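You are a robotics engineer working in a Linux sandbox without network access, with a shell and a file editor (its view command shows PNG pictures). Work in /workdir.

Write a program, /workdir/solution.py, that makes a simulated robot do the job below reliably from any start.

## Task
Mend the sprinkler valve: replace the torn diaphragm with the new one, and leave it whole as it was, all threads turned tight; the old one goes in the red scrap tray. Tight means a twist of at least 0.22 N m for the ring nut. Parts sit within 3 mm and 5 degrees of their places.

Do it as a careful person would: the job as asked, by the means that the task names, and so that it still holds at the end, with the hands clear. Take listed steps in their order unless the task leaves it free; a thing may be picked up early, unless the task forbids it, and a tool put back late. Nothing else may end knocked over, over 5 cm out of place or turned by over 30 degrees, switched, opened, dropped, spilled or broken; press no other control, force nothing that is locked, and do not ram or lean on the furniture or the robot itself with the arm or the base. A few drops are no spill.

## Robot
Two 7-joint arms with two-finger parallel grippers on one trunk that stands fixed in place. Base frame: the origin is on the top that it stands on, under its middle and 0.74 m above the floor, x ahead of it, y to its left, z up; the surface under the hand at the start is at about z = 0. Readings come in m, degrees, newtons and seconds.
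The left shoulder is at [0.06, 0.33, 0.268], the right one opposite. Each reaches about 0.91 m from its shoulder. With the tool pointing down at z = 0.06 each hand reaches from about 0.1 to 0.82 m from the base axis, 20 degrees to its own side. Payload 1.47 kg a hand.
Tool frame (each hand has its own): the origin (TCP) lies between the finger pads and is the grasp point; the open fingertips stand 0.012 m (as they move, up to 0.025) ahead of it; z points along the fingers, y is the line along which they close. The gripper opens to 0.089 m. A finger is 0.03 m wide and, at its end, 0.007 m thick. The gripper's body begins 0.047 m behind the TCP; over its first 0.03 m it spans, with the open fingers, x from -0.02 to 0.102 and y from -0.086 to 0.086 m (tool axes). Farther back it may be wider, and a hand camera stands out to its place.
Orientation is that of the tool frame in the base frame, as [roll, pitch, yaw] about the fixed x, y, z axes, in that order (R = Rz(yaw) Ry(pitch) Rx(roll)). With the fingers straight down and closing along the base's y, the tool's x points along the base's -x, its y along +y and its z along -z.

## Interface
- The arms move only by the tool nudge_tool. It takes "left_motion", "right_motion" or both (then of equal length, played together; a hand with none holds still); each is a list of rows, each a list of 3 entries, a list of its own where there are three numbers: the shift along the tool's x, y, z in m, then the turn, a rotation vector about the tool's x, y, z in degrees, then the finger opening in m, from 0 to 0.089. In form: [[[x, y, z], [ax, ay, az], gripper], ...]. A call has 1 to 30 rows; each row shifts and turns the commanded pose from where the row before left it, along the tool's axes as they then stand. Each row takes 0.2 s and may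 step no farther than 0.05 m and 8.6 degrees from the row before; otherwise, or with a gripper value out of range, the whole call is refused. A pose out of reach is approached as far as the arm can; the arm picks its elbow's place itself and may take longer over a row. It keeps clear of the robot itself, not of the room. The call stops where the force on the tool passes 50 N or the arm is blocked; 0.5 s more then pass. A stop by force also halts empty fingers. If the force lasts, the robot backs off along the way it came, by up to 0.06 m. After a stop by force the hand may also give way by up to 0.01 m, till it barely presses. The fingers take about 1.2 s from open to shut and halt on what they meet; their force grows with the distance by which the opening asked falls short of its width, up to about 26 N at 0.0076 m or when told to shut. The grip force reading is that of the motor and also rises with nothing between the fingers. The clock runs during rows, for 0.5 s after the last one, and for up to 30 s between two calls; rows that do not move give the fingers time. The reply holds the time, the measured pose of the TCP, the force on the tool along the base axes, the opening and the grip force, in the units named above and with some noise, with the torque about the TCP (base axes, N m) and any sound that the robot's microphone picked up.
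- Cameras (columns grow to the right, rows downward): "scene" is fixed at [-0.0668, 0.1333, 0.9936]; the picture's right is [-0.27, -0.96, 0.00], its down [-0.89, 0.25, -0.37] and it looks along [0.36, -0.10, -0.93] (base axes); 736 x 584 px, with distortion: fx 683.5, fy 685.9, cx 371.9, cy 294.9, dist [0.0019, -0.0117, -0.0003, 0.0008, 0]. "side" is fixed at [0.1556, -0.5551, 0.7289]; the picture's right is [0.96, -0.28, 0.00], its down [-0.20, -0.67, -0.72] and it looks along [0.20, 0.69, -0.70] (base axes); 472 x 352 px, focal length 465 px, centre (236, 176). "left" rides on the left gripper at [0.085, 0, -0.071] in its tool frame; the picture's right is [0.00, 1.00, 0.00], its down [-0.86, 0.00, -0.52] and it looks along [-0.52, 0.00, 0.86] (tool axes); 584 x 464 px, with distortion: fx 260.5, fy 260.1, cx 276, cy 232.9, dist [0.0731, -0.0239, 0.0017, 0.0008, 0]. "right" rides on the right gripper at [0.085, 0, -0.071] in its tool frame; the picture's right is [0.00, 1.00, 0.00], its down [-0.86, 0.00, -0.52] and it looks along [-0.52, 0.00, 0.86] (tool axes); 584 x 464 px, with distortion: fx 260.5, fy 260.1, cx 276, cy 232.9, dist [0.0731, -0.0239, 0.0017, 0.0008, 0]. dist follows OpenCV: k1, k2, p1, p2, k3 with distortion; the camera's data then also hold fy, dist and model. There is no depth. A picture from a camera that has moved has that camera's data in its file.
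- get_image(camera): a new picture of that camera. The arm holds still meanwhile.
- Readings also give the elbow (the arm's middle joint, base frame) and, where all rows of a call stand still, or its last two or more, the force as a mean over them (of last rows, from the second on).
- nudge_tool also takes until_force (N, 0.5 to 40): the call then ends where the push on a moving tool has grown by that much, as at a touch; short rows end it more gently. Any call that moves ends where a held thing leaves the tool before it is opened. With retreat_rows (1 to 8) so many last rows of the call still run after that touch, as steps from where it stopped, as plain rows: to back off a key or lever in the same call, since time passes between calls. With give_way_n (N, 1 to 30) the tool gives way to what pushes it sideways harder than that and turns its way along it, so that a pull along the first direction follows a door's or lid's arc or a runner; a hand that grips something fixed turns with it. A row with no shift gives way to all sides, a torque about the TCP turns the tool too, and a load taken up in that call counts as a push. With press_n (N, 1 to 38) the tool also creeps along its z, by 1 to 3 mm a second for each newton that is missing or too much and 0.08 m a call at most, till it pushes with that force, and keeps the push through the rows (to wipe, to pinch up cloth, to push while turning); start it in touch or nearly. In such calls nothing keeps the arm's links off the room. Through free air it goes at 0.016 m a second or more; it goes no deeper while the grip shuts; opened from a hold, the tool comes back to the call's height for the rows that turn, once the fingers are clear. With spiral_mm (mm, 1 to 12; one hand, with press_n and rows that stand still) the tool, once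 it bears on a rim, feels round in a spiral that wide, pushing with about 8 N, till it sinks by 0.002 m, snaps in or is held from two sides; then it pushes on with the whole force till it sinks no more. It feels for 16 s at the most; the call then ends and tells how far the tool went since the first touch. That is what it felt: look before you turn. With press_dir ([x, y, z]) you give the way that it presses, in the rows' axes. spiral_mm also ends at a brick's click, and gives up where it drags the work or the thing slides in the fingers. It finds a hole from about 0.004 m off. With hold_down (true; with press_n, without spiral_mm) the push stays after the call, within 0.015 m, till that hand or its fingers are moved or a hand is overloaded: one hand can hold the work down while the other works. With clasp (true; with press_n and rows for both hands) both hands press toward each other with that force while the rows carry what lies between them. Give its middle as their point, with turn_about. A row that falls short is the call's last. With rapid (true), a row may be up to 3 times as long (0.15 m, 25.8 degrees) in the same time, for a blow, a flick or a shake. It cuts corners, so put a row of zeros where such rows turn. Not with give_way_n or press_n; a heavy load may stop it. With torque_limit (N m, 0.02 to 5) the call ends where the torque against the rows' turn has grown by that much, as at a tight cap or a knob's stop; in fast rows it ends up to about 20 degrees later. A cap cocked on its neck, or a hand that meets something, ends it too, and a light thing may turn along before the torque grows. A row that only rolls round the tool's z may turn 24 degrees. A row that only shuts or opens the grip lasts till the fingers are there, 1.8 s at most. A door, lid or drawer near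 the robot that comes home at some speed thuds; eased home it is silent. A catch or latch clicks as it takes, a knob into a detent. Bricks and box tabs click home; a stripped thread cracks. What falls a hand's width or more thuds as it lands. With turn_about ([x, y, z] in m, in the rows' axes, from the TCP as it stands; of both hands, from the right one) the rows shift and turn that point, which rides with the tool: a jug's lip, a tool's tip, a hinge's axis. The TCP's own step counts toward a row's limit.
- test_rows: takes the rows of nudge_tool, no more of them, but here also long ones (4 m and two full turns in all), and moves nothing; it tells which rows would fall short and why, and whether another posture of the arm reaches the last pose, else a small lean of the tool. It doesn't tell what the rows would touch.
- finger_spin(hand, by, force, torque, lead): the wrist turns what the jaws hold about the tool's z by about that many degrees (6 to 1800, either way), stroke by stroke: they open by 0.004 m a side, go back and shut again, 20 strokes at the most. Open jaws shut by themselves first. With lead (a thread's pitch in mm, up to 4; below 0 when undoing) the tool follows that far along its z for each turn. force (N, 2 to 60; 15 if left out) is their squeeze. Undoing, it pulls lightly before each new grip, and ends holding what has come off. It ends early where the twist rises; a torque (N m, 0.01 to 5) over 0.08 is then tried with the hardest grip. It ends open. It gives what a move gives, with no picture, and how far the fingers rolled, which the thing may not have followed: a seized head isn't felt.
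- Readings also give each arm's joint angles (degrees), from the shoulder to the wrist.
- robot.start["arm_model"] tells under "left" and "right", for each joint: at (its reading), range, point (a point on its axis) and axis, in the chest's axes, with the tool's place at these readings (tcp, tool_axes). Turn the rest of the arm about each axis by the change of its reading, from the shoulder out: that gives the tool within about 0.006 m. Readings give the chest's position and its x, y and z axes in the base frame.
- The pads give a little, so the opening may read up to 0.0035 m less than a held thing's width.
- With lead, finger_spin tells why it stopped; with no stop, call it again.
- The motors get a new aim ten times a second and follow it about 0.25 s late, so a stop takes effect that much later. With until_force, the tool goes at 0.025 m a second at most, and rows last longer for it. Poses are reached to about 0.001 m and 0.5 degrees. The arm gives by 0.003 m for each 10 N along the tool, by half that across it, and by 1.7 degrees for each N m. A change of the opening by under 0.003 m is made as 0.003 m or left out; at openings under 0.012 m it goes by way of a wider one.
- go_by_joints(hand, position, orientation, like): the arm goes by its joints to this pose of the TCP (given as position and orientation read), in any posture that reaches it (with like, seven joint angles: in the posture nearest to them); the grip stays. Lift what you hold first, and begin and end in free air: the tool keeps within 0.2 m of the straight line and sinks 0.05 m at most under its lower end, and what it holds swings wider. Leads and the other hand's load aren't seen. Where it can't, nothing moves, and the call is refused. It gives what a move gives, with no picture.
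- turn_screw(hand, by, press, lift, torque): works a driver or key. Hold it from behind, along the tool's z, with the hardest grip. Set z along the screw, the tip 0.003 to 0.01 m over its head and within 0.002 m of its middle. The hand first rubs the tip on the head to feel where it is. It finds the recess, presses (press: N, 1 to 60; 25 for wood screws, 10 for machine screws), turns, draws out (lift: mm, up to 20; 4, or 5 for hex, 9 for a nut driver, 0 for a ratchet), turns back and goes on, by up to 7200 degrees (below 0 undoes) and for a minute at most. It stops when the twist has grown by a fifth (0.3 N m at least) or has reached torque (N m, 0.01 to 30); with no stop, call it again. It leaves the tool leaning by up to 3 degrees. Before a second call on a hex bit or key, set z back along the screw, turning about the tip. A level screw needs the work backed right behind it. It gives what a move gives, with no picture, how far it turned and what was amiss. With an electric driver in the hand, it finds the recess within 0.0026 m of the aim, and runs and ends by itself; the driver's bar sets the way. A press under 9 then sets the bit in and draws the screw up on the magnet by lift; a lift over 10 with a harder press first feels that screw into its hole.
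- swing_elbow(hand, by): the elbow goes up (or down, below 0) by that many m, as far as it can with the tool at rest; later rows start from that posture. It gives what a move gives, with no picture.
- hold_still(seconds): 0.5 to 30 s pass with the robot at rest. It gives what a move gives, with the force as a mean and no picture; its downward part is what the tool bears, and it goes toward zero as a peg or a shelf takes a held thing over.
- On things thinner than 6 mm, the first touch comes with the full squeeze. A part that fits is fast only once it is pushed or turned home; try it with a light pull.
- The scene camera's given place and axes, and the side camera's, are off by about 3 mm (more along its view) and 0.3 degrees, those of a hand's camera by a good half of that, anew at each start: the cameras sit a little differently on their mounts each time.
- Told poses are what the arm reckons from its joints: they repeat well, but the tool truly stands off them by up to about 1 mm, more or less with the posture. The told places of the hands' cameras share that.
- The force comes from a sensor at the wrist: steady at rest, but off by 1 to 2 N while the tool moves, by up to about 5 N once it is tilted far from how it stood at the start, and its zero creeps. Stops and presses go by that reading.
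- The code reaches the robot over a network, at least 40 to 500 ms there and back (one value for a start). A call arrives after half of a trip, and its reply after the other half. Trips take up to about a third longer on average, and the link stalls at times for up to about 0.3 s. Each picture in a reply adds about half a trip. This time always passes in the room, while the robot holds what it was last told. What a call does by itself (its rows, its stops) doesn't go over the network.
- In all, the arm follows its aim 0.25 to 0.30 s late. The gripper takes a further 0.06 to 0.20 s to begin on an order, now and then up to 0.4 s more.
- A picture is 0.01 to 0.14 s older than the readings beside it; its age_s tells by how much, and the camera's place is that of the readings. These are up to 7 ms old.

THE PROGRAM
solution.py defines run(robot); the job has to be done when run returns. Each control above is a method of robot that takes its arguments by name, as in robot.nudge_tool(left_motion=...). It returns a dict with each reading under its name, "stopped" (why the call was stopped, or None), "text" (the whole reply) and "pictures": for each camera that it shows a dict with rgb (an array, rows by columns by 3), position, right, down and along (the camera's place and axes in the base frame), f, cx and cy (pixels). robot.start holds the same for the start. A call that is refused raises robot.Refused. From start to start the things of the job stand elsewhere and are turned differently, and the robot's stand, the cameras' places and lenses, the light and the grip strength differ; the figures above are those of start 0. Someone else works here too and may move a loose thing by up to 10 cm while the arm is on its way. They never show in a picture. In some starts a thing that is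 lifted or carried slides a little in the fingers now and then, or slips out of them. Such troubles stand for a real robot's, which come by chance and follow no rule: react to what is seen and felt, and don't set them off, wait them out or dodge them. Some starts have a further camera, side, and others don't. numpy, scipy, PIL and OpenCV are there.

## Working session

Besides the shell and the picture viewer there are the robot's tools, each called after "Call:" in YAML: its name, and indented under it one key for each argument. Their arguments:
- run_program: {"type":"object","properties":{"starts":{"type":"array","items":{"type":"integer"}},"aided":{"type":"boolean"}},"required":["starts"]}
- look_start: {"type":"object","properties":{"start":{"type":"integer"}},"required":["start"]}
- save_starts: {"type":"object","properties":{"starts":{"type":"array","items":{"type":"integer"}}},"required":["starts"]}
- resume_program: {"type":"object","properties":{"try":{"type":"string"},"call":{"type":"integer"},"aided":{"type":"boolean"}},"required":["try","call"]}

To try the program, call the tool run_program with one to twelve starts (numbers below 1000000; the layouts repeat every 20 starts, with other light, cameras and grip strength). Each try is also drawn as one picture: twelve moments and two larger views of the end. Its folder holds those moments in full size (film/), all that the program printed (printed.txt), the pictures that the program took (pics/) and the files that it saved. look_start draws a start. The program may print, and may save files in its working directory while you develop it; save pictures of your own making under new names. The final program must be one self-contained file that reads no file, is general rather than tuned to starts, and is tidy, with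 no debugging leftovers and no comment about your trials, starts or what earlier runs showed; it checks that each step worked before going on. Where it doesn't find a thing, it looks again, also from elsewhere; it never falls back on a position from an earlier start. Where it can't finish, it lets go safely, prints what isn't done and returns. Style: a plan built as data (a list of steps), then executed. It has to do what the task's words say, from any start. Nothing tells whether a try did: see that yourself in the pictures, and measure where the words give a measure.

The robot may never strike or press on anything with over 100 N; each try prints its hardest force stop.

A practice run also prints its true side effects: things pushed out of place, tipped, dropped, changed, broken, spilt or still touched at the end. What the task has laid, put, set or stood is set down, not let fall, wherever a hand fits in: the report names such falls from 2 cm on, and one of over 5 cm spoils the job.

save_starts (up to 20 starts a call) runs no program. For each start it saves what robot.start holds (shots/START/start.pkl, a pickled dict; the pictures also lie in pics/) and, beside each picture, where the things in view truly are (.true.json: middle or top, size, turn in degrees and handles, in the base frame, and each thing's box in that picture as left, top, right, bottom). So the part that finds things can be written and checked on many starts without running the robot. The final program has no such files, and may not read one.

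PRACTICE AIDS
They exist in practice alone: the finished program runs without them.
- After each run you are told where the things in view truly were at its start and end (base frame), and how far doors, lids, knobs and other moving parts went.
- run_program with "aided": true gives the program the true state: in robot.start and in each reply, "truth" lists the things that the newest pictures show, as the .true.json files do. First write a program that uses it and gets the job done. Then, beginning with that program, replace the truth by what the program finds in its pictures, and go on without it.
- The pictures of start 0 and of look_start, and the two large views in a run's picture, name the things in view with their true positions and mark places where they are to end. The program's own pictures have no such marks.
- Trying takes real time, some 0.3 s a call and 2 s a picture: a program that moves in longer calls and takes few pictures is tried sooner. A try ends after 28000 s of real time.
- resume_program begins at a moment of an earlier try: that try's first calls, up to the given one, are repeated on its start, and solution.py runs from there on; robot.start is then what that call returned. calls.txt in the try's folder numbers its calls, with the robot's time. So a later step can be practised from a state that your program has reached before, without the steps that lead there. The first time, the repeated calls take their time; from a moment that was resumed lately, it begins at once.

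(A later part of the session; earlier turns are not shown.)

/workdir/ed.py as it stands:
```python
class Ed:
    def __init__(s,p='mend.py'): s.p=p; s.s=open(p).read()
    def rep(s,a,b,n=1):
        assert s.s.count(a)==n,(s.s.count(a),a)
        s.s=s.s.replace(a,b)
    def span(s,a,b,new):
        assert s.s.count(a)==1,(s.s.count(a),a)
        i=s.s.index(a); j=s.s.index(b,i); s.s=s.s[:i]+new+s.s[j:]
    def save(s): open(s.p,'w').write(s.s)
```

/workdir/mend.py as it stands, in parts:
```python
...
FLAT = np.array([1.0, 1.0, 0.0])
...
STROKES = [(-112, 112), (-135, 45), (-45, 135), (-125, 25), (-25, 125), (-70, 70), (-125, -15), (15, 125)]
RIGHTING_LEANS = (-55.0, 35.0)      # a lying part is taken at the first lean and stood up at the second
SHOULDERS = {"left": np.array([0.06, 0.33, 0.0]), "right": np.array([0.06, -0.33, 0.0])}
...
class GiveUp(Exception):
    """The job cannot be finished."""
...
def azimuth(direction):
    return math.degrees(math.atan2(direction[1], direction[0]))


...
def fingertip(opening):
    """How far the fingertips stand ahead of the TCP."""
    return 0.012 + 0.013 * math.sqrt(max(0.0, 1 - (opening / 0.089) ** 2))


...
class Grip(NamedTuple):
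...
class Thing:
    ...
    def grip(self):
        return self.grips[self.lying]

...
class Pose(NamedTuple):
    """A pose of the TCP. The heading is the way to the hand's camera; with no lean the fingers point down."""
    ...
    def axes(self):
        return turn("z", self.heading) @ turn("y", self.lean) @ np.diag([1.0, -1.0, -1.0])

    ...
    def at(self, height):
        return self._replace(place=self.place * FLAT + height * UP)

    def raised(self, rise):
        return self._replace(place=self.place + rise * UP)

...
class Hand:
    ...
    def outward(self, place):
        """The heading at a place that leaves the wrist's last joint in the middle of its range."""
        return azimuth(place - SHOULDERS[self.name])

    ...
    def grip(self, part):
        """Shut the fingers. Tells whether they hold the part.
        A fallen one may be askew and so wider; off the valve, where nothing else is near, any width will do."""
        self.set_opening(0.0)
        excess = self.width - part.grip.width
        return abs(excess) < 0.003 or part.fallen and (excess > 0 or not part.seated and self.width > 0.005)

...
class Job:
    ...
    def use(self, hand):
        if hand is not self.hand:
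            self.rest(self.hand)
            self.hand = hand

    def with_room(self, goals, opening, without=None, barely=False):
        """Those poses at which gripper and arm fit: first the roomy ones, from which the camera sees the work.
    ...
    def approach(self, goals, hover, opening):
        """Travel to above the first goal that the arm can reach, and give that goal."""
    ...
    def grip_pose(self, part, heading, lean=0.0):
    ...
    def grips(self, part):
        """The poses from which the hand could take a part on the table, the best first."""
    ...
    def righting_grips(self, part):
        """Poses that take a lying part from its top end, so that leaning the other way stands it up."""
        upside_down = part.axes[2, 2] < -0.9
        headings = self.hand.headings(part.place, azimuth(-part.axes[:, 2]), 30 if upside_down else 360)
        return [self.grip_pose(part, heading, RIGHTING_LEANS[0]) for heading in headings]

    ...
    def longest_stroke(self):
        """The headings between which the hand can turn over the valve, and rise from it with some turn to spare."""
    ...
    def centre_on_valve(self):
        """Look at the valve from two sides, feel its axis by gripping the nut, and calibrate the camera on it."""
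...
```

Call:
run_program:
  starts: [120,121,122,123,124,125,126,127,128,129,130,132]

```text
start 120: the program ran to its end; ended at 381 s after 187 calls; force stops 0; side effects: none; picture: runs/037_start120/film.png
truly, at the start (base frame, m): new diaphragm middle [0.185, -0.134, 0.014], turned 113.0 degrees; valve bonnet middle [0.33, 0.12, 0.107], turned -90.0 degrees; ring nut middle [0.33, 0.12, 0.082], turned -90.0 degrees; red scrap tray top [0.201, 0.051, 0.004], turned 56.0 degrees; leaflet middle [0.555, 0.246, 0.133], turned -80.0 degrees; red scrap tray middle [0.201, 0.051, 0.013], turned 56.0 degrees
truly, at the end (base frame, m): new diaphragm middle [0.33, 0.12, 0.084], turned 112.0 degrees; valve bonnet middle [0.33, 0.12, 0.107], turned -94.0 degrees; ring nut middle [0.33, 0.12, 0.082], turned 75.0 degrees; torn diaphragm middle [0.201, 0.05, 0.018], turned -90.0 degrees; red scrap tray top [0.201, 0.05, 0.004], turned 56.0 degrees; red scrap tray middle [0.201, 0.05, 0.013], turned 56.0 degrees; leaflet middle [0.555, 0.246, 0.133], turned -80.0 degrees
The valve is mended and tight, and the torn diaphragm is in the scrap tray.

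start 121: the program ran to its end; ended at 417 s after 201 calls; force stops 0; side effects: none; picture: runs/037_start121/film.png
truly, at the start (base frame, m): new diaphragm middle [0.081, -0.055, 0.014], turned 25.0 degrees; valve bonnet middle [0.23, 0.02, 0.107], turned -90.0 degrees; ring nut middle [0.23, 0.02, 0.082], turned -90.0 degrees; red scrap tray top [0.29, -0.25, 0.004], turned -90.0 degrees; leaflet middle [0.461, 0.127, 0.133], turned -91.0 degrees; red scrap tray middle [0.29, -0.25, 0.013], turned -90.0 degrees
truly, at the end (base frame, m): new diaphragm middle [0.231, 0.02, 0.084], turned 25.0 degrees; valve bonnet middle [0.23, 0.02, 0.107], turned -91.0 degrees; ring nut middle [0.23, 0.02, 0.082], turned 75.0 degrees; torn diaphragm middle [0.291, -0.249, 0.018], turned -90.0 degrees; red scrap tray top [0.29, -0.25, 0.004], turned -90.0 degrees; leaflet middle [0.461, 0.127, 0.133], turned -91.0 degrees; red scrap tray middle [0.29, -0.25, 0.013], turned -90.0 degrees
insert new diaphragm: it is not where it was; trying again
insert new diaphragm: it has to be taken anew, straight and by the main hand; trying again
The valve is mended and tight, and the torn diaphragm is in the scrap tray.

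start 122: the program ran to its end; ended at 410 s after 188 calls; force stops 0; side effects: none; picture: runs/037_start122/film.png
truly, at the start (base frame, m): new diaphragm middle [0.188, -0.1, 0.014], turned 41.0 degrees; valve bonnet middle [0.38, 0.12, 0.107], turned -90.0 degrees; ring nut middle [0.38, 0.12, 0.082], turned -90.0 degrees; red scrap tray top [0.325, -0.149, 0.004], turned -165.0 degrees; red scrap tray middle [0.325, -0.149, 0.013], turned -165.0 degrees; leaflet middle [0.624, 0.082, 0.133], turned -106.0 degrees
truly, at the end (base frame, m): new diaphragm middle [0.38, 0.12, 0.084], turned 42.0 degrees; valve bonnet middle [0.38, 0.119, 0.107], turned -89.0 degrees; ring nut middle [0.38, 0.12, 0.082], turned 62.0 degrees; torn diaphragm middle [0.326, -0.148, 0.018], turned -90.0 degrees; red scrap tray top [0.325, -0.149, 0.004], turned -165.0 degrees; leaflet middle [0.624, 0.082, 0.133], turned -106.0 degrees; red scrap tray middle [0.325, -0.149, 0.013], turned -165.0 degrees
insert new diaphragm: it is not where it was; trying again
The valve is mended and tight, and the torn diaphragm is in the scrap tray.

start 123: the program ran to its end; ended at 520 s after 258 calls; force stops 0; side effects: none; picture: runs/037_start123/film.png
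truly, at the start (base frame, m): new diaphragm middle [0.126, -0.197, 0.014], turned 17.0 degrees; valve bonnet middle [0.23, 0.12, 0.107], turned -90.0 degrees; ring nut middle [0.23, 0.12, 0.082], turned -90.0 degrees; red scrap tray top [0.127, 0.087, 0.004], turned -96.0 degrees; leaflet middle [0.464, 0.17, 0.133], turned -94.0 degrees
truly, at the end (base frame, m): new diaphragm middle [0.23, 0.119, 0.084], turned 18.0 degrees; valve bonnet middle [0.23, 0.12, 0.107], turned -90.0 degrees; ring nut middle [0.23, 0.12, 0.082], turned 76.0 degrees; torn diaphragm middle [0.137, 0.096, 0.018], turned -90.0 degrees; red scrap tray top [0.127, 0.087, 0.004], turned -96.0 degrees; red scrap tray middle [0.127, 0.087, 0.013], turned -96.0 degrees; leaflet middle [0.464, 0.17, 0.133], turned -94.0 degrees
scrap torn diaphragm: the tray is not where it was; trying again
insert new diaphragm: it has to be taken anew, straight and by the main hand; trying again
The valve is mended and tight, and the torn diaphragm is in the scrap tray.

start 124: the program ran to its end; ended at 379 s after 182 calls; force stops 0; side effects: none; picture: runs/037_start124/film.png
truly, at the start (base frame, m): new diaphragm middle [0.143, 0.032, 0.014], turned -53.0 degrees; valve bonnet middle [0.23, 0.07, 0.107], turned -90.0 degrees; ring nut middle [0.23, 0.07, 0.082], turned -90.0 degrees; red scrap tray top [0.171, -0.208, 0.004], turned 108.0 degrees; leaflet middle [0.451, -0.006, 0.133], turned -108.0 degrees; red scrap tray middle [0.171, -0.208, 0.013], turned 108.0 degrees
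truly, at the end (base frame, m): new diaphragm middle [0.23, 0.07, 0.084], turned -55.0 degrees; valve bonnet middle [0.23, 0.07, 0.107], turned -91.0 degrees; ring nut middle [0.23, 0.07, 0.082], turned 77.0 degrees; torn diaphragm middle [0.171, -0.208, 0.018], turned -90.0 degrees; red scrap tray top [0.171, -0.208, 0.004], turned 108.0 degrees; leaflet middle [0.451, -0.006, 0.133], turned -108.0 degrees; red scrap tray middle [0.171, -0.208, 0.013], turned 108.0 degrees
The valve is mended and tight, and the torn diaphragm is in the scrap tray.

start 125: the program ran to its end; ended at 570 s after 389 calls; force stops 0; side effects: none; picture: runs/037_start125/film.png
truly, at the start (base frame, m): new diaphragm middle [0.184, -0.094, 0.014], turned 170.0 degrees; valve bonnet middle [0.38, 0.12, 0.107], turned -90.0 degrees; ring nut middle [0.38, 0.12, 0.082], turned -90.0 degrees; red scrap tray top [0.4, -0.074, 0.004], turned 8.0 degrees; red scrap tray middle [0.4, -0.074, 0.013], turned 8.0 degrees; leaflet middle [0.604, 0.171, 0.133], turned -85.0 degrees
truly, at the end (base frame, m): new diaphragm middle [0.38, 0.12, 0.084], turned 170.0 degrees; valve spring middle [0.38, 0.12, 0.087], turned -89.0 degrees; valve bonnet middle [0.481, 0.294, 0.018], turned 11.0 degrees; ring nut middle [0.208, 0.032, 0.01], turned -65.0 degrees; torn diaphragm middle [0.402, -0.074, 0.018], turned -90.0 degrees; red scrap tray top [0.4, -0.074, 0.004], turned 8.0 degrees
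insert bonnet: it slipped out of the fingers; trying again
insert bonnet: the fingers did not get hold of it; trying again
insert bonnet: the fingers did not get hold of it; trying again
insert bonnet: the fingers did not get hold of it; trying again
insert bonnet: no hand can get at it; trying again
insert bonnet: the fingers did not get hold of it; trying again
insert bonnet: no hand can get at it; trying again
insert bonnet: no hand can get at it; trying again
insert bonnet: the fingers did not get hold of it; trying again
insert bonnet: no hand can get at it; trying again
insert bonnet: no hand can get at it; trying again
insert bonnet: the fingers did not get hold of it; trying again
insert bonnet: no hand can get at it; trying again
insert bonnet: no hand can get at it; trying again
insert bonnet: no hand can get at it; trying again
insert bonnet: no hand can get at it; trying again
Stopped at 'insert bonnet': no hand can get at it.
Not done: insert bonnet, screw on ring nut, withdraw.

start 126: the program ran to its end; ended at 576 s after 280 calls; force stops 0; side effects: none; picture: runs/037_start126/film.png
truly, at the start (base frame, m): new diaphragm middle [0.167, -0.023, 0.014], turned 138.0 degrees; valve bonnet middle [0.33, 0.12, 0.107], turned -90.0 degrees; ring nut middle [0.33, 0.12, 0.082], turned -90.0 degrees; red scrap tray top [0.346, -0.134, 0.004], turned 97.0 degrees; leaflet middle [0.557, 0.237, 0.133], turned -94.0 degrees; red scrap tray middle [0.346, -0.134, 0.013], turned 97.0 degrees
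truly, at the end (base frame, m): new diaphragm middle [0.33, 0.12, 0.084], turned 138.0 degrees; valve bonnet middle [0.331, 0.12, 0.107], turned -93.0 degrees; ring nut middle [0.33, 0.12, 0.082], turned 81.0 degrees; torn diaphragm middle [0.346, -0.133, 0.018], turned -90.0 degrees; red scrap tray top [0.346, -0.134, 0.004], turned 97.0 degrees; leaflet middle [0.557, 0.237, 0.133], turned -94.0 degrees; red scrap tray middle [0.346, -0.134, 0.013], turned 97.0 degrees
insert new diaphragm: it is not where it was; trying again
insert spring: it slipped out of the fingers; trying again
insert spring: the fingers did not get hold of it; trying again
insert spring: it slipped out of the fingers; trying again
insert spring: it has to be taken anew, straight and by the main hand; trying again
insert spring: it has to be taken anew, straight and by the main hand; trying again
insert spring: it did not sink into its seat; trying again
insert bonnet: it is not where it was; trying again
The valve is mended and tight, and the torn diaphragm is in the scrap tray.

start 127: the program ran to its end; ended at 377 s after 179 calls; force stops 0; side effects: none; picture: runs/037_start127/film.png
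truly, at the start (base frame, m): new diaphragm middle [0.245, -0.023, 0.014], turned -110.0 degrees; valve bonnet middle [0.23, 0.17, 0.107], turned -90.0 degrees; ring nut middle [0.23, 0.17, 0.082], turned -90.0 degrees; red scrap tray top [0.114, -0.119, 0.004], turned -9.0 degrees; leaflet middle [0.475, 0.085, 0.133], turned -73.0 degrees
truly, at the end (base frame, m): new diaphragm middle [0.231, 0.17, 0.084], turned -110.0 degrees; valve bonnet middle [0.23, 0.17, 0.107], turned -91.0 degrees; ring nut middle [0.23, 0.17, 0.082], turned 134.0 degrees; torn diaphragm middle [0.115, -0.119, 0.018], turned -105.0 degrees; red scrap tray top [0.114, -0.119, 0.004], turned -9.0 degrees; leaflet middle [0.475, 0.085, 0.133], turned -73.0 degrees; red scrap tray middle [0.114, -0.119, 0.013], turned -9.0 degrees
insert new diaphragm: it is not where it was; trying again
The valve is mended and tight, and the torn diaphragm is in the scrap tray.

start 128: the program ran to its end; ended at 403 s after 187 calls; force stops 0; side effects: none; picture: runs/037_start128/film.png
truly, at the start (base frame, m): new diaphragm middle [0.231, -0.328, 0.014], turned -93.0 degrees; valve bonnet middle [0.23, 0.07, 0.107], turned -90.0 degrees; ring nut middle [0.23, 0.07, 0.082], turned -90.0 degrees; red scrap tray top [0.258, -0.146, 0.004], turned -6.0 degrees; leaflet middle [0.485, 0.102, 0.133], turned -99.0 degrees; red scrap tray middle [0.258, -0.146, 0.013], turned -6.0 degrees
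truly, at the end (base frame, m): new diaphragm middle [0.231, 0.07, 0.084], turned -87.0 degrees; valve bonnet middle [0.23, 0.07, 0.107], turned -90.0 degrees; ring nut middle [0.23, 0.07, 0.082], turned 74.0 degrees; torn diaphragm middle [0.262, -0.146, 0.018], turned -90.0 degrees; red scrap tray top [0.258, -0.146, 0.004], turned -6.0 degrees; leaflet middle [0.485, 0.102, 0.133], turned -99.0 degrees; red scrap tray middle [0.258, -0.146, 0.013], turned -6.0 degrees
The valve is mended and tight, and the torn diaphragm is in the scrap tray.

start 129: the program ran to its end; ended at 375 s after 184 calls; force stops 0; side effects: none; picture: runs/037_start129/film.png
truly, at the start (base frame, m): new diaphragm middle [0.171, -0.042, 0.014], turned 89.0 degrees; valve bonnet middle [0.28, 0.12, 0.107], turned -90.0 degrees; ring nut middle [0.28, 0.12, 0.082], turned -90.0 degrees; red scrap tray top [0.225, -0.16, 0.004], turned -175.0 degrees; leaflet middle [0.556, 0.007, 0.133], turned -90.0 degrees; red scrap tray middle [0.225, -0.16, 0.013], turned -175.0 degrees
truly, at the end (base frame, m): new diaphragm middle [0.28, 0.12, 0.084], turned 90.0 degrees; valve bonnet middle [0.28, 0.12, 0.107], turned -90.0 degrees; ring nut middle [0.28, 0.12, 0.082], turned 133.0 degrees; torn diaphragm middle [0.228, -0.16, 0.018], turned -91.0 degrees; red scrap tray top [0.225, -0.16, 0.004], turned -175.0 degrees; leaflet middle [0.556, 0.007, 0.133], turned -90.0 degrees; red scrap tray middle [0.225, -0.16, 0.013], turned -175.0 degrees
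insert new diaphragm: it is not where it was; trying again
The valve is mended and tight, and the torn diaphragm is in the scrap tray.

start 130: the program ran to its end; ended at 463 s after 201 calls; force stops 0; side effects: none; picture: runs/037_start130/film.png
truly, at the start (base frame, m): new diaphragm middle [0.089, -0.048, 0.014], turned 15.0 degrees; valve bonnet middle [0.23, 0.17, 0.107], turned -90.0 degrees; ring nut middle [0.23, 0.17, 0.082], turned -90.0 degrees; red scrap tray top [0.202, -0.103, 0.004], turned 90.0 degrees; leaflet middle [0.453, 0.2, 0.133], turned -76.0 degrees
truly, at the end (base frame, m): new diaphragm middle [0.23, 0.171, 0.084], turned 17.0 degrees; valve bonnet middle [0.229, 0.171, 0.107], turned -90.0 degrees; ring nut middle [0.23, 0.17, 0.082], turned 61.0 degrees; torn diaphragm middle [0.203, -0.102, 0.018], turned -91.0 degrees; red scrap tray top [0.202, -0.103, 0.004], turned 90.0 degrees; leaflet middle [0.453, 0.2, 0.133], turned -76.0 degrees; red scrap tray middle [0.202, -0.103, 0.013], turned 90.0 degrees
insert new diaphragm: it has to be taken anew, straight and by the main hand; trying again
The valve is mended and tight, and the torn diaphragm is in the scrap tray.

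start 132: the program ran to its end; ended at 21 s after 69 calls; force stops 0; side effects: none; picture: runs/037_start132/film.png
truly, at the start (base frame, m): new diaphragm middle [0.327, 0.154, 0.014], turned -153.0 degrees; valve bonnet middle [0.23, 0.22, 0.107], turned -90.0 degrees; ring nut middle [0.23, 0.22, 0.082], turned -90.0 degrees; red scrap tray top [0.29, -0.05, 0.004], turned -90.0 degrees; red scrap tray middle [0.29, -0.05, 0.013], turned -90.0 degrees; leaflet middle [0.513, 0.301, 0.133], turned -86.0 degrees
truly, at the end (base frame, m): new diaphragm middle [0.327, 0.154, 0.014], turned -153.0 degrees; valve bonnet middle [0.23, 0.22, 0.107], turned -90.0 degrees; ring nut middle [0.23, 0.22, 0.082], turned -90.0 degrees; red scrap tray top [0.29, -0.05, 0.004], turned -90.0 degrees; leaflet middle [0.513, 0.301, 0.133], turned -86.0 degrees
centre on valve: the hand cannot get over the valve; trying again
centre on valve: the hand cannot get over the valve; trying again
centre on valve: the hand cannot get over the valve; trying again
centre on valve: the hand cannot get over the valve; trying again
centre on valve: the hand cannot get over the valve; trying again
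centre on valve: the hand cannot get over the valve; trying again
centre on valve: the hand cannot get over the valve; trying again
centre on valve: the hand cannot get over the valve; trying again
centre on valve: the hand cannot get over the valve; trying again
centre on valve: the hand cannot get over the valve; trying again
centre on valve: the hand cannot get over the valve; trying again
centre on valve: the hand cannot get over the valve; trying again
centre on valve: the hand cannot get over the valve; trying again
centre on valve: the hand cannot get over the valve; trying again
centre on valve: the hand cannot get over the valve; trying again
centre on valve: the hand cannot get over the valve; trying again
Stopped at 'centre on valve': the hand cannot get over the valve.
Not done: centre on valve, unscrew ring nut, set aside ring nut, set aside bonnet, set aside spring, scrap torn diaphragm, insert new diaphragm, inser
```

```bash
cd /workdir; head -30 runs/037_start132/trace.txt | cut -c1-260; echo; sed -n "/STEP ('insert', 'bonnet')/,\$p" runs/037_start125/trace.txt | cut -c1-230 | grep -v ' test ' | head -120
```

```text
STEP ('survey', None) call 0 t 0
    search green [('0.55', [0.238, 0.218, 0.0], [0.0, 0.0, 1.0])]
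    spot ('valve', True, [0.2378, 0.2179, 0.0])
    search red [('0.97', [0.3, -0.054, 0.0], [0.0, 0.0, 1.0]), ('0.97', [0.3, -0.054, 0.0], [0.0, 0.0, 1.0]), ('0.97', [0.3, -0.054, 0.0], [0.0, 0.0, 1.0])]
    spot ('tray', True, [0.3004, -0.0536, 0.0])
    search blue [('1.04', [0.335, 0.151, 0.0], [0.0, 0.0, 1.0])]
    spot ('new diaphragm', True, [0.3354, 0.1514, 0.0])
      #1 t4 l 8r  p[0.2798, 0.4995, 0.4002] w0.0889 F[0.1, -0.3, 0.3] Tz0.00 j4,7 [121, 83]  
      #2 t9 r 18r  p[0.2878, -0.5025, 0.4012] w0.0889 F[0.0, 0.4, 0.1] Tz0.00 j4,7 [119, -77]  
      #3 pic scene []
STEP ('centre_on_valve', None) call 3 t 8.7
      #5 test right hand would fall short: row 20, 21 (row 20: the arm would meet the other arm; short by 0.011 m and 2.0 degrees; another posture of the arm reaches the last pose)
      #6 test right hand would fall short: row 17 (row 17: the arm would meet the other arm; short by 0.017 m and 5.0 degrees; another posture of the arm reaches the last pose)
      #7 test right hand would fall short: row 17 (row 17: the arm would meet the other arm; short by 0.009 m and 0.0 degrees; another posture of the arm reaches the last pose)
    approach None
centre on valve: the hand cannot get over the valve; trying again
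      #9 test right hand would fall short: row 20, 21 (row 20: the arm would meet the other arm; short by 0.011 m and 2.0 degrees; another posture of the arm reaches the last pose)
      #10 test right hand would fall short: row 17 (row 17: the arm would meet the other arm; short by 0.017 m and 5.0 degrees; another posture of the arm reaches the last pose)
      #11 test right hand would fall short: row 17 (row 17: the arm would meet the other arm; short by 0.009 m and 0.0 degrees; another posture of the arm reaches the last pose)
    approach None
centre on valve: the hand cannot get over the valve; trying again
      #13 test right hand would fall short: row 20, 21 (row 20: the arm would meet the other arm; short by 0.011 m and 2.0 degrees; another posture of the arm reaches the last pose)
      #14 test right hand would fall short: row 17 (row 17: the arm would meet the other arm; short by 0.017 m and 5.0 degrees; another posture of the arm reaches the last pose)
      #15 test right hand would fall short: row 17 (row 17: the arm would meet the other arm; short by 0.009 m and 0.0 degrees; another posture of the arm reaches the last pose)
    approach None
centre on valve: the hand cannot get over the valve; trying again
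      #17 test right hand would fall short: row 20, 21 (row 20: the arm would meet the other arm; short by 0.011 m and 2.0 degrees; another posture of the arm reaches the last pose)
      #18 test right hand would fall short: row 17 (row 17: the arm would meet the other arm; short by 0.017 m and 5.0 degrees; another posture of the arm reaches the last pose)
      #19 test right hand would fall short: row 17 (row 17: the arm would meet the other arm; short by 0.009 m and 0.0 degrees; another posture of the arm reaches the last pose)
    approach None

STEP ('insert', 'bonnet') call 125 t 263.8
      #127 t268 l 16r  p[0.3798, 0.3439, 0.1128] w0.0416 F[0.2, -0.2, 0.0] Tz0.00 j4,7 [156, 64]  
    approach ('left', [0.3805, 0.3442, 0.063], 64, 61, 0)
      #128 pic left []
    search green [('0.92', [0.38, 0.345, 0.0], [0.0, -0.0, 1.0])]
    spot ('bonnet', True, [0.3802, 0.3445, 0.0])
      #129 t272 l 14r {'until_force': 5} p[0.3803, 0.3447, 0.0633] w0.0416 F[0.0, 0.1, -0.1] Tz0.00 j4,7 [159, 63]  
      #130 pic left []
    fit Q0.83 [0.3801, 0.3441, 0.0] shift [-0.1, -0.5, 0.0]
      #132 t274 l 6r {'torque_limit': 1.0} p[0.3799, 0.3448, 0.0633] w0.0416 F[-0.1, -0.4, 0.1] Tz-0.01 j4,7 [159, -25]  
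      #133 t276 l 1r  p[0.38, 0.3446, 0.0632] w0.0239 F[0.1, -0.3, 0.2] Tz0.00 j4,7 [159, -24]  
      #134 t277 l 1r  p[0.3801, 0.3446, 0.0631] w0.0420 F[0.1, -0.4, 0.1] Tz0.00 j4,7 [159, -24]  
      #135 t279 l 6r {'torque_limit': 1.0} p[0.3799, 0.345, 0.0632] w0.0420 F[0.0, -0.3, -0.2] Tz0.00 j4,7 [159, 63]  
      #136 t281 l 1r  p[0.38, 0.3449, 0.0632] w0.0239 F[-0.2, -0.5, 0.0] Tz-0.01 j4,7 [159, 62]  
      #137 t282 l 3r {'until_force': 40} p[0.38, 0.3449, 0.0785] w0.0239 F[0.0, -0.1, -0.9] Tz-0.01 j4,7 [158, 63]  
      #139 t285 l 24r  p[0.3443, 0.2503, 0.1382] w0.0000 F[-0.1, 0.0, 0.1] Tz-0.01 j4,7 [159, 78] stopped in row 9 (left hand): the held thing left the tool; the commanded p 
      #140 t286 l 1r  p[0.3441, 0.2502, 0.1381] w0.0000 F[-0.2, 0.0, 0.0] Tz-0.01 j4,7 [159, 78]  
insert bonnet: it slipped out of the fingers; trying again
      #142 t288 l 9r  p[0.3441, 0.2501, 0.2406] w0.0888 F[-0.4, -0.1, 0.3] Tz-0.01 j4,7 [146, 78]  
    approach ('left', [0.3439, 0.2501, 0.24], 64, 80, 0.0)
      #143 pic left []
    search green [('0.73', [0.482, 0.316, 0.025], [-0.0, -1.0, -0.2]), ('0.73', [0.482, 0.316, 0.025], [0.0, -1.0, -0.2]), ('0.50', [0.471, 0.298, 0.025], [0.9, 0.4, -0.2])]
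    spot ('bonnet', True, [0.4816, 0.3162, 0.0249])
      #145 t295 l 20r  p[0.4738, 0.2683, 0.0944] w0.0496 F[0.3, -0.4, 0.0] Tz0.00 j4,7 [154, 150]  
    approach ('left', [0.4737, 0.2684, 0.0312], 160, 168, 20)
      #146 pic left []
    search green [('0.48', [0.473, 0.315, 0.025], [0.3, -0.9, -0.2]), ('0.40', [0.469, 0.311, 0.025], [0.7, -0.7, -0.2]), ('0.33', [0.476, 0.293, 0.025], [0.9, 0.4, -0.2])]
    spot ('bonnet', True, [0.4732, 0.315, 0.0249])
      #147 t300 l 17r {'until_force': 5} p[0.4738, 0.2685, 0.0648] w0.0496 F[0.7, -1.2, 1.7] Tz0.00 j4,7 [154, 143] stopped in row 11 (left hand): the force on the tool changed by as much as  
      #148 t301 l 1r  p[0.4739, 0.2691, 0.0683] w0.0496 F[0.5, -0.4, 0.2] Tz0.00 j4,7 [154, 143]  
      #149 t302 l 1r  p[0.4739, 0.269, 0.0681] w0.0000 F[0.7, -0.5, 0.4] Tz-0.01 j4,7 [154, 143]  
      #150 t304 l 1r  p[0.4739, 0.269, 0.0681] w0.0500 F[0.5, -0.2, 0.1] Tz-0.01 j4,7 [154, 143]  
      #151 t306 l 5r  p[0.4735, 0.2685, 0.1174] w0.0500 F[0.6, -0.6, 0.3] Tz0.00 j4,7 [154, 152]  
insert bonnet: the fingers did not get hold of it; trying again
      #153 t310 l 12r  p[0.4811, 0.3169, 0.2402] w0.0888 F[0.1, 0.0, 0.0] Tz-0.01 j4,7 [125, 131]  
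    approach ('left', [0.4815, 0.3165, 0.24], 130, 132, 0.0)
      #154 pic left []
    search green [('0.79', [0.479, 0.318, 0.025], [0.0, -1.0, -0.2]), ('0.78', [0.479, 0.318, 0.025], [-0.0, -1.0, -0.2]), ('0.46', [0.475, 0.317, 0.025], [0.3, -0.9, -0.2])]
    spot ('bonnet', True, [0.4786, 0.3179, 0.0249])
      #156 t317 l 20r  p[0.4713, 0.2574, 0.0915] w0.0500 F[0.1, -0.6, 0.4] Tz0.02 j4,7 [146, 116]  
    approach ('left', [0.4715, 0.2577, 0.0317], 47, 57, -32)
      #157 pic left []
    search green [('0.66', [0.481, 0.317, 0.025], [-0.0, -1.0, -0.2]), ('0.66', [0.481, 0.317, 0.025], [0.0, -1.0, -0.2]), ('0.32', [0.463, 0.293, 0.025], [0.9, 0.3, -0.2])]
    spot ('bonnet', True, [0.4806, 0.3166, 0.0249])
      #158 t322 l 16r {'until_force': 5} p[0.4724, 0.2579, 0.044] w0.0500 F[-0.2, -1.0, 0.9] Tz0.05 j4,7 [144, 128] stopped in row 15 (left hand): the force on the tool changed by as much as  
      #159 t323 l 1r  p[0.472, 0.2578, 0.0473] w0.0500 F[0.3, -0.7, 0.3] Tz0.05 j4,7 [144, 127]  
      #160 t325 l 1r  p[0.4718, 0.2579, 0.0472] w0.0000 F[0.0, -0.8, 0.5] Tz0.03 j4,7 [144, 128]  
      #161 t326 l 1r  p[0.4717, 0.2578, 0.0472] w0.0500 F[0.2, -1.1, 0.5] Tz0.06 j4,7 [144, 128]  
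      #162 t328 l 5r  p[0.4715, 0.258, 0.0974] w0.0500 F[0.1, -1.0, 0.3] Tz0.05 j4,7 [146, 115]  
insert bonnet: the fingers did not get hold of it; trying again
      #164 t332 l 12r  p[0.4787, 0.317, 0.24] w0.0888 F[-0.3, -0.1, -0.1] Tz-0.01 j4,7 [126, 50]  
    approach ('left', [0.4786, 0.3179, 0.24], 47, 49, 0.0)
      #165 pic left []
    search green [('0.72', [0.477, 0.321, 0.025], [0.2, -0.9, -0.2]), ('0.72', [0.477, 0.321, 0.025], [0.2, -0.9, -0.2]), ('0.33', [0.493, 0.313, 0.025], [-1.0, -0.2, -0.2])]
    spot ('bonnet', True, [0.4766, 0.321, 0.0249])
      #167 t337 l 16r  p[0.476, 0.274, 0.0942] w0.0500 F[1.0, -0.9, 0.7] Tz0.05 j4,7 [163, 16]  
    approach ('left', [0.4759, 0.2731, 0.0317], -6, 2, -32)
      #168 pic left []
    search green [('0.71', [0.475, 0.32, 0.025], [0.2, -0.9, -0.2]), ('0.71', [0.475, 0.32, 0.025], [0.2, -0.9, -0.2]), ('0.35', [0.462, 0.3, 0.025], [1.0, 0.2, -0.2])]
    spot ('bonnet', True, [0.4747, 0.3197, 0.0249])
      #169 t341 l 17r {'until_force': 5} p[0.4767, 0.2737, 0.0658] w0.0500 F[1.0, -1.3, 2.0] Tz0.08 j4,7 [162, 25] stopped in row 11 (left hand): the force on the tool changed by as much as  
      #170 t342 l 1r  p[0.4757, 0.2736, 0.0687] w0.0500 F[0.9, -0.7, 0.2] Tz0.03 j4,7 [162, 24]  
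      #171 t344 l 1r  p[0.4758, 0.2736, 0.0688] w0.0000 F[0.9, -0.7, 0.4] Tz0.04 j4,7 [162, 24]  
      #172 t345 l 1r  p[0.4758, 0.2736, 0.0687] w0.0500 F[0.9, -0.9, 0.4] Tz0.05 j4,7 [162, 24]  
      #173 t348 l 5r  p[0.4754, 0.2736, 0.1188] w0.0500 F[0.8, -0.6, 0.5] Tz0.03 j4,7 [158, 47]  
insert bonnet: the fingers did not get hold of it; trying again
      #175 t350 l 9r  p[0.4759, 0.3204, 0.2408] w0.0888 F[-0.1, -0.3, 0.1] Tz0.00 j4,7 [126, 2]  
    approach ('left', [0.4766, 0.321, 0.24], -6, -5, 0.0)
      #176 pic left []
    search green [('0.65', [0.476, 0.321, 0.025], [0.2, -0.9, -0.2]), ('0.65', [0.476, 0.321, 0.025], [0.2, -0.9, -0.2]), ('0.36', [0.492, 0.303, 0.025], [-0.9, 0.2, -0.2])]
    spot ('bonnet', True, [0.4762, 0.3211, 0.0249])
    approach None
      #177 t353 l 3r  p[0.4765, 0.3207, 0.3309] w0.0888 F[0.0, 0.3, 0.1] Tz-0.01 j4,7 [113, 2]  
      #178 t356 l 9r  p[0.2804, 0.4994, 0.4002] w0.0888 F[-0.1, -0.4, -0.1] Tz-0.01 j4,7 [119, 23]  
    approach None
      #185 t359 r 2r  p[0.2835, -0.5001, 0.3995] w0.0888 F[0.6, 0.1, -0.4] Tz0.00 j4,7 [120, -73]  
insert bonnet: no hand can get at it; trying again
      #187 t366 l 25r  p[0.4768, 0.3214, 0.2395] w0.0888 F[-0.2, 0.0, -0.4] Tz-0.01 j4,7 [126, 41]  
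    approach ('left', [0.4762, 0.3211, 0.24], 33, 34, 0.0)
      #188 pic left []
    search green [('0.70', [0.476, 0.323, 0.025], [0.2, -0.9, -0.2]), ('0.70', [0.476, 0.323, 0.025], [0.2, -0.9, -0.2]), ('0.34', [0.492, 0.308, 0.025], [-1.0, 0.1, -0.2])]
    spot ('bonnet', True, [0.4762, 0.3227, 0.0249])
    approach None
      #189 t369 l 3r  p[0.4756, 0.3217, 0.3297] w0.0888 F[0.0, -0.2, -0.1] Tz0.00 j4,7 [113, 41]  
      #190 t372 l 9r  p[0.2808, 0.4993, 0.4005] w0.0888 F[-0.1, -0.1, 0.0] Tz0.00 j4,7 [119, 63]  
      #198 t381 r 30r  p[0.3833, -0.0868, 0.0903] w0.0500 F[0.1, -0.2, -0.4] Tz0.01 j4,7 [136, -56]  
      #199 t385 r 17r  p[0.4723, 0.276, 0.0957] w0.0500 F[-0.1, -0.1, 0.1] Tz0.01 j4,7 [62, -87]  
    approach ('right', [0.4755, 0.2749, 0.0317], 174, 118, 32)
      #200 pic right []
    search green [('0.50', [0.479, 0.319, 0.025], [0.2, -1.0, -0.2]), ('0.46', [0.474, 0.319, 0.025], [0.5, -0.8, -0.2]), ('0.37', [0.47, 0.306, 0.025], [0.9, 0.3, -0.2])]
    spot ('bonnet', True, [0.4785, 0.3193, 0.0249])
      #201 t389 r 17r {'until_force': 5} p[0.4741, 0.2759, 0.0731] w0.0500 F[0.0, 0.0, 0.7] Tz-0.03 j4,7 [62, -86] stopped in row 10 (right hand): the force on the tool changed by as much as 
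      #202 t390 r 1r  p[0.4736, 0.276, 0.0761] w0.0500 F[0.0, 0.3, -0.3] Tz-0.02 j4,7 [62, -86]  
      #203 t392 r 1r  p[0.4738, 0.276, 0.076] w0.0000 F[0.1, -0.2, -0.1] Tz0.01 j4,7 [62, -86]  
      #204 t393 r 1r  p[0.4737, 0.276, 0.0759] w0.0500 F[-0.1, 0.1, -0.1] Tz-0.01 j4,7 [62, -86]  
      #205 t395 r 5r  p[0.4736, 0.2753, 0.1262] w0.0500 F[0.0, -0.2, -0.1] Tz0.01 j4,7 [61, -89]  
insert bonnet: the fingers did not get hold of it; trying again
    approach None
    approach None
    approach None
    approach None
    approach None
    approach None
      #278 t414 r 6r  p[0.4732, 0.2741, 0.3104] w0.0500 F[0.0, 0.0, -0.3] Tz0.00 j4,7 [23, -108]  
      #279 t420 r 24r  p[0.2808, -0.5017, 0.3972] w0.0500 F[0.4, -0.1, -0.3] Tz0.00 j4,7 [120, -69]  
      #280 pic scene []
    search green [('0.74', [0.477, 0.32, 0.025], [0.2, -1.0, -0.2]), ('0.73', [0.477, 0.32, 0.025], [0.2, -1.0, -0.2]), ('0.50', [0.471, 0.299, 0.025], [0.7, 0.7, -0.2])]
    spot ('bonnet', True, [0.4712, 0.2987, 0.0249])
    approach None
      #281 t422 r 2r  p[0.281, -0.5013, 0.398] w0.0500 F[0.4, 0.2, -0.5] Tz0.00 j4,7 [120, -69]  
    approach None
insert bonnet: no hand can get at it; trying again
      #283 t428 l 25r  p[0.4721, 0.2981, 0.2408] w0.0888 F[-0.2, -0.1, 0.2] Tz0.00 j4,7 [127, 84]  
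    approach ('left', [0.4712, 0.2987, 0.24], 72, 76, 0.0)
      #284 pic left []
    search green [('0.70', [0.476, 0.324, 0.025], [0.2, -0.9, -0.2]), ('0.70', [0.476, 0.324, 0.025], [0.2, -0.9, -0.2]), ('0.33', [0.468, 0.319, 0.025], [0.7, -0.7, -0.2])]
    spot ('bonnet', True, [0.4756, 0.3238, 0.0249])
    approach None
      #285 t431 l 3r  p[0.4718, 0.2982, 0.3307] w0.0888 F[-0.2, 0.1, 0.3] Tz0.00 j4,7 [114, 84]  
      #286 t434 l 10r  p[0.28, 0.5004, 0.4006] w0.0888 F[-0.2, 0.1, 0.3] Tz0.00 j4,7 [119, 105]  
```

View /workdir/runs/037_start125/film.png

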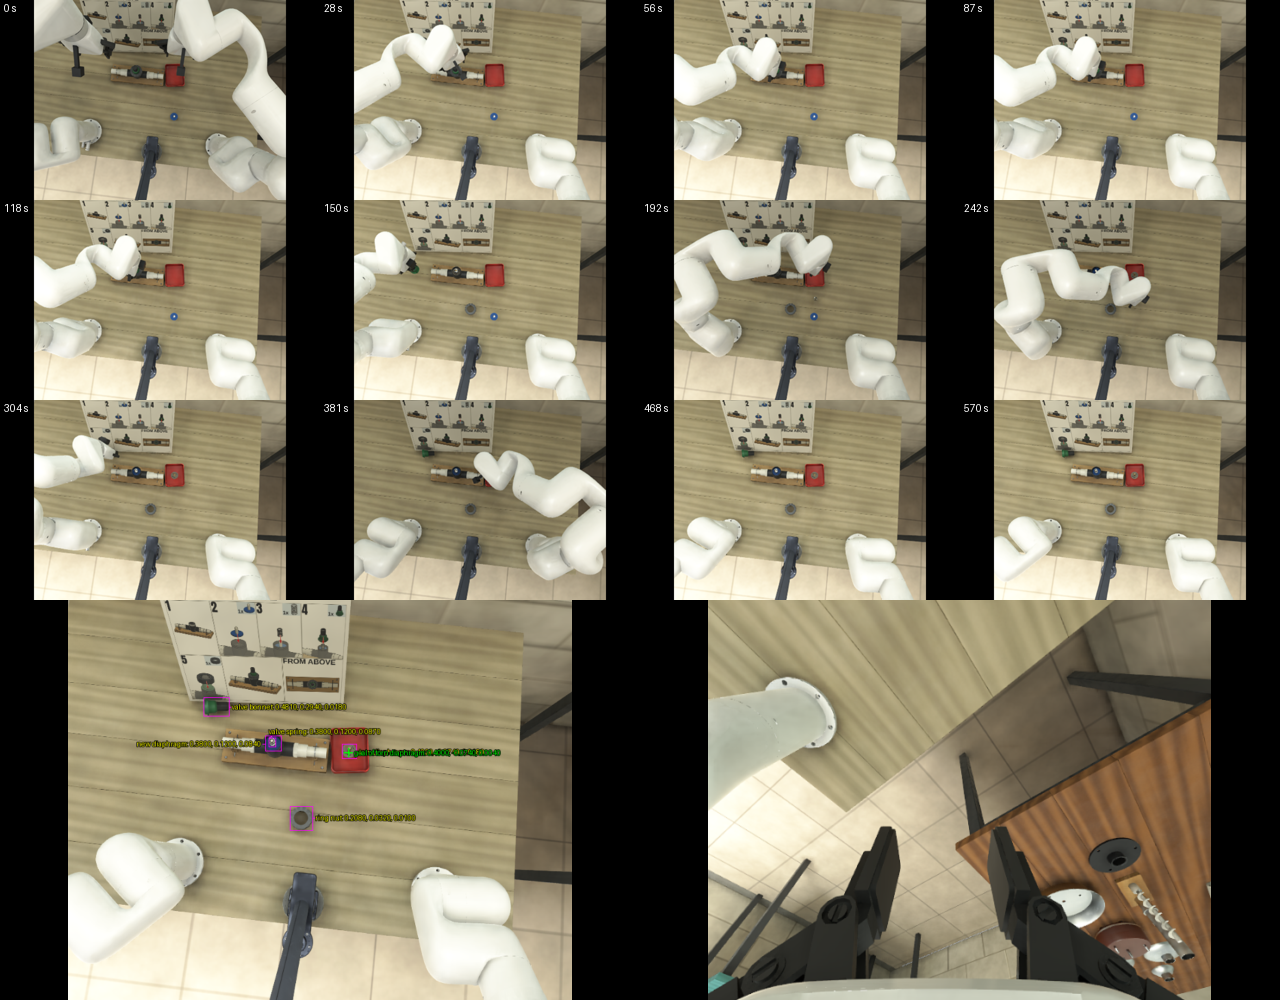

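```bash
cd /workdir; cat > e32.py <<'EOF'
from ed import Ed
e = Ed()
e.rep('''    grips: tuple = ()           # for a part of the valve: when it stands, and when it lies
''', '''    grips: tuple = ()           # for a part of the valve: when it stands, when it lies and, if that differs, endwise
''')
e.rep('''    misses: list = field''', '''    endwise: bool = False       # it lies where the fingers do not fit at its sides
    misses: list = field''')
e.rep('''        return self.grips[self.lying]
''', '''        return self.grips[-1 if self.lying and self.endwise else self.lying]
''')
e.rep('''Grip(0.052, 0.024, 0.05)
''', '''Grip(0.052, 0.024, 0.05), Grip(0.028, 0.05, 0.085)
''')
e.rep('''Grip(0.016, 0.0158, 0.04)
''', '''Grip(0.016, 0.0158, 0.04), Grip(0.012, 0.0158, 0.046)
''')
e.rep('''    def grip_pose(self, part, heading, lean=0.0):
''', '''    def grip_pose(self, part, heading, lean=0.0, offset=0.0):
''')
e.rep('''            tips += 0.015 * forward * FLAT * (lean == RIGHTING_LEANS[0])
''', '')
e.rep('''        return Pose(tips - fingertip(part.grip.width) * down, heading, lean)
''', '''        return Pose(tips + offset * forward * FLAT - fingertip(part.grip.width) * down, heading, lean)
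''')
e.span('''    def grips(self, part):
''', '''    def righting_grips(self, part):
''', '''    def grips(self, part, barely):
        """The poses from which the hand could take a part on the table, the best first."""
        hand, along = self.hand, azimuth(-part.axes[:, 2])
        headings = hand.headings(part.place, part.heading)
        if part.lying:
            if not (barely or part.endwise or part is self.things["torn diaphragm"]):
                yield from self.with_room(self.righting_grips(part), part.grip.opening, part)
            skews = (90, 70, -70, 45, -45) if part.endwise else (0, 20, -20)
            headings = [heading for skew in skews for heading in hand.headings(part.place, along + skew, 180)]
        offsets = (0.0, 0.007, -0.007, 0.013, -0.013) if part.endwise else (0.0,)
        for lean in (0, 20, -20, 32, -32):
            goals = [self.grip_pose(part, heading, lean, offset) for heading in headings for offset in offsets]
            yield from self.with_room(goals, part.grip.opening, part, barely)

''')
e.rep('''RIGHTING_LEANS[0]) for heading in headings]''', '''RIGHTING_LEANS[0], 0.015) for heading in headings]''')
e.rep('''        for hand in sorted(self.hands, key=lambda hand: hand is not self.hand):
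            self.use(hand)
            goal = self.approach(self.grips(part), 0.05, part.grip.opening)
''', '''        hands = sorted(self.hands, key=lambda hand: hand is not self.hand)
        for hand, barely, part.endwise in itertools.product(hands, (False, True), sorted({False, part.lying})):
            self.use(hand)
            goal = self.approach(self.grips(part, barely), 0.05, part.grip.opening)
''')
e.rep('''        laid = replace(part, place=goal.place + goal.axes() @ hand.load_foot, axes=goal.axes() @ hand.load_axes)
''', '''        laid = replace(part, place=goal.place + goal.axes() @ hand.load_foot, axes=goal.axes() @ hand.load_axes,
                       endwise=False)
''')
e.rep('''for grip in self.with_room(grips, part.grip.opening))''', '''for grip in self.with_room(grips, laid.grip.opening))''')
e.span('''    def longest_stroke(self):
''', '''    def centre_on_valve(self):
''', '''    def next_stroke(self):
        """Of the strokes not yet tried, the longest that the hand can make at any height over the valve."""
        hand, nut = self.hand, self.nut
        to_other = next(SHOULDERS[other.name] for other in self.hands if other is not hand) - self.valve.place
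        margin = 0.015 * to_other / np.linalg.norm(to_other)
        for twists in self.strokes:
            first, last = hand.outward(nut.place) + np.array(twists)
            sweep = [self.grip_pose(nut, heading).raised(0.02) for heading in np.linspace(first, last, 16)]
            ends = [Pose(sweep[0].place + margin, heading) for heading in (last, first)]
            routes = [[ends[0].at(hand.place[2])] + [end.raised(rise) for end in ends]
                      for rise in (-0.02, 0.01, 0.04, 0.07)]
            if len(self.with_room(sweep, 0.089, nut)) == len(sweep) and all(map(hand.reaches, routes)):
                return first, last
        raise GiveUp("there is no room to turn the nut")

''')
e.rep("self.longest_stroke()", "self.next_stroke()")
e.rep('''        self.stroke = None          # the headings''', '''        self.strokes = itertools.chain(*[STROKES] * 3)
        self.stroke = None          # the headings''')
e.save()
EOF
python3 e32.py; awk 'length>120' mend.py; cat rp.py | head -40; grep -n "DROP\|did not get hold\|no hand" runs/028_start12/trace.txt | head; grep -n "insert bonnet: it slipped" -B3 runs/037_start125/trace.txt | cut -c1-100
```

```text
import json,glob,cv2,numpy as np
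def pic(path):
    d=json.load(open(path[:-4]+'.json')); d['rgb']=cv2.imread(path)[...,::-1].copy(); return d
91:DROP ('set_aside', 'bonnet') at [0.1047, 0.1315, 0.0915]
95:DROP ('set_aside', 'bonnet') at [0.1047, 0.1315, 0.0914]
269:DROP ('set_aside', 'spring') at [0.3216, 0.1828, 0.073]
273:DROP ('set_aside', 'spring') at [0.3216, 0.1828, 0.073]
296:set aside spring: the fingers did not get hold of it; trying again
318:set aside spring: the fingers did not get hold of it; trying again
364:set aside spring: the fingers did not get hold of it; trying again
391:set aside spring: the fingers did not get hold of it; trying again
414:set aside spring: the fingers did not get hold of it; trying again
176-      #137 t282 l 3r {'until_force': 40} p[0.38, 0.3449, 0.0785] w0.0239 F[0.0, -0.1, -0.9] Tz-0
177-      #139 t285 l 24r  p[0.3443, 0.2503, 0.1382] w0.0000 F[-0.1, 0.0, 0.1] Tz-0.01 j4,7 [159, 78
178-      #140 t286 l 1r  p[0.3441, 0.2502, 0.1381] w0.0000 F[-0.2, 0.0, 0.0] Tz-0.01 j4,7 [159, 78]
179:insert bonnet: it slipped out of the fingers; trying again
```

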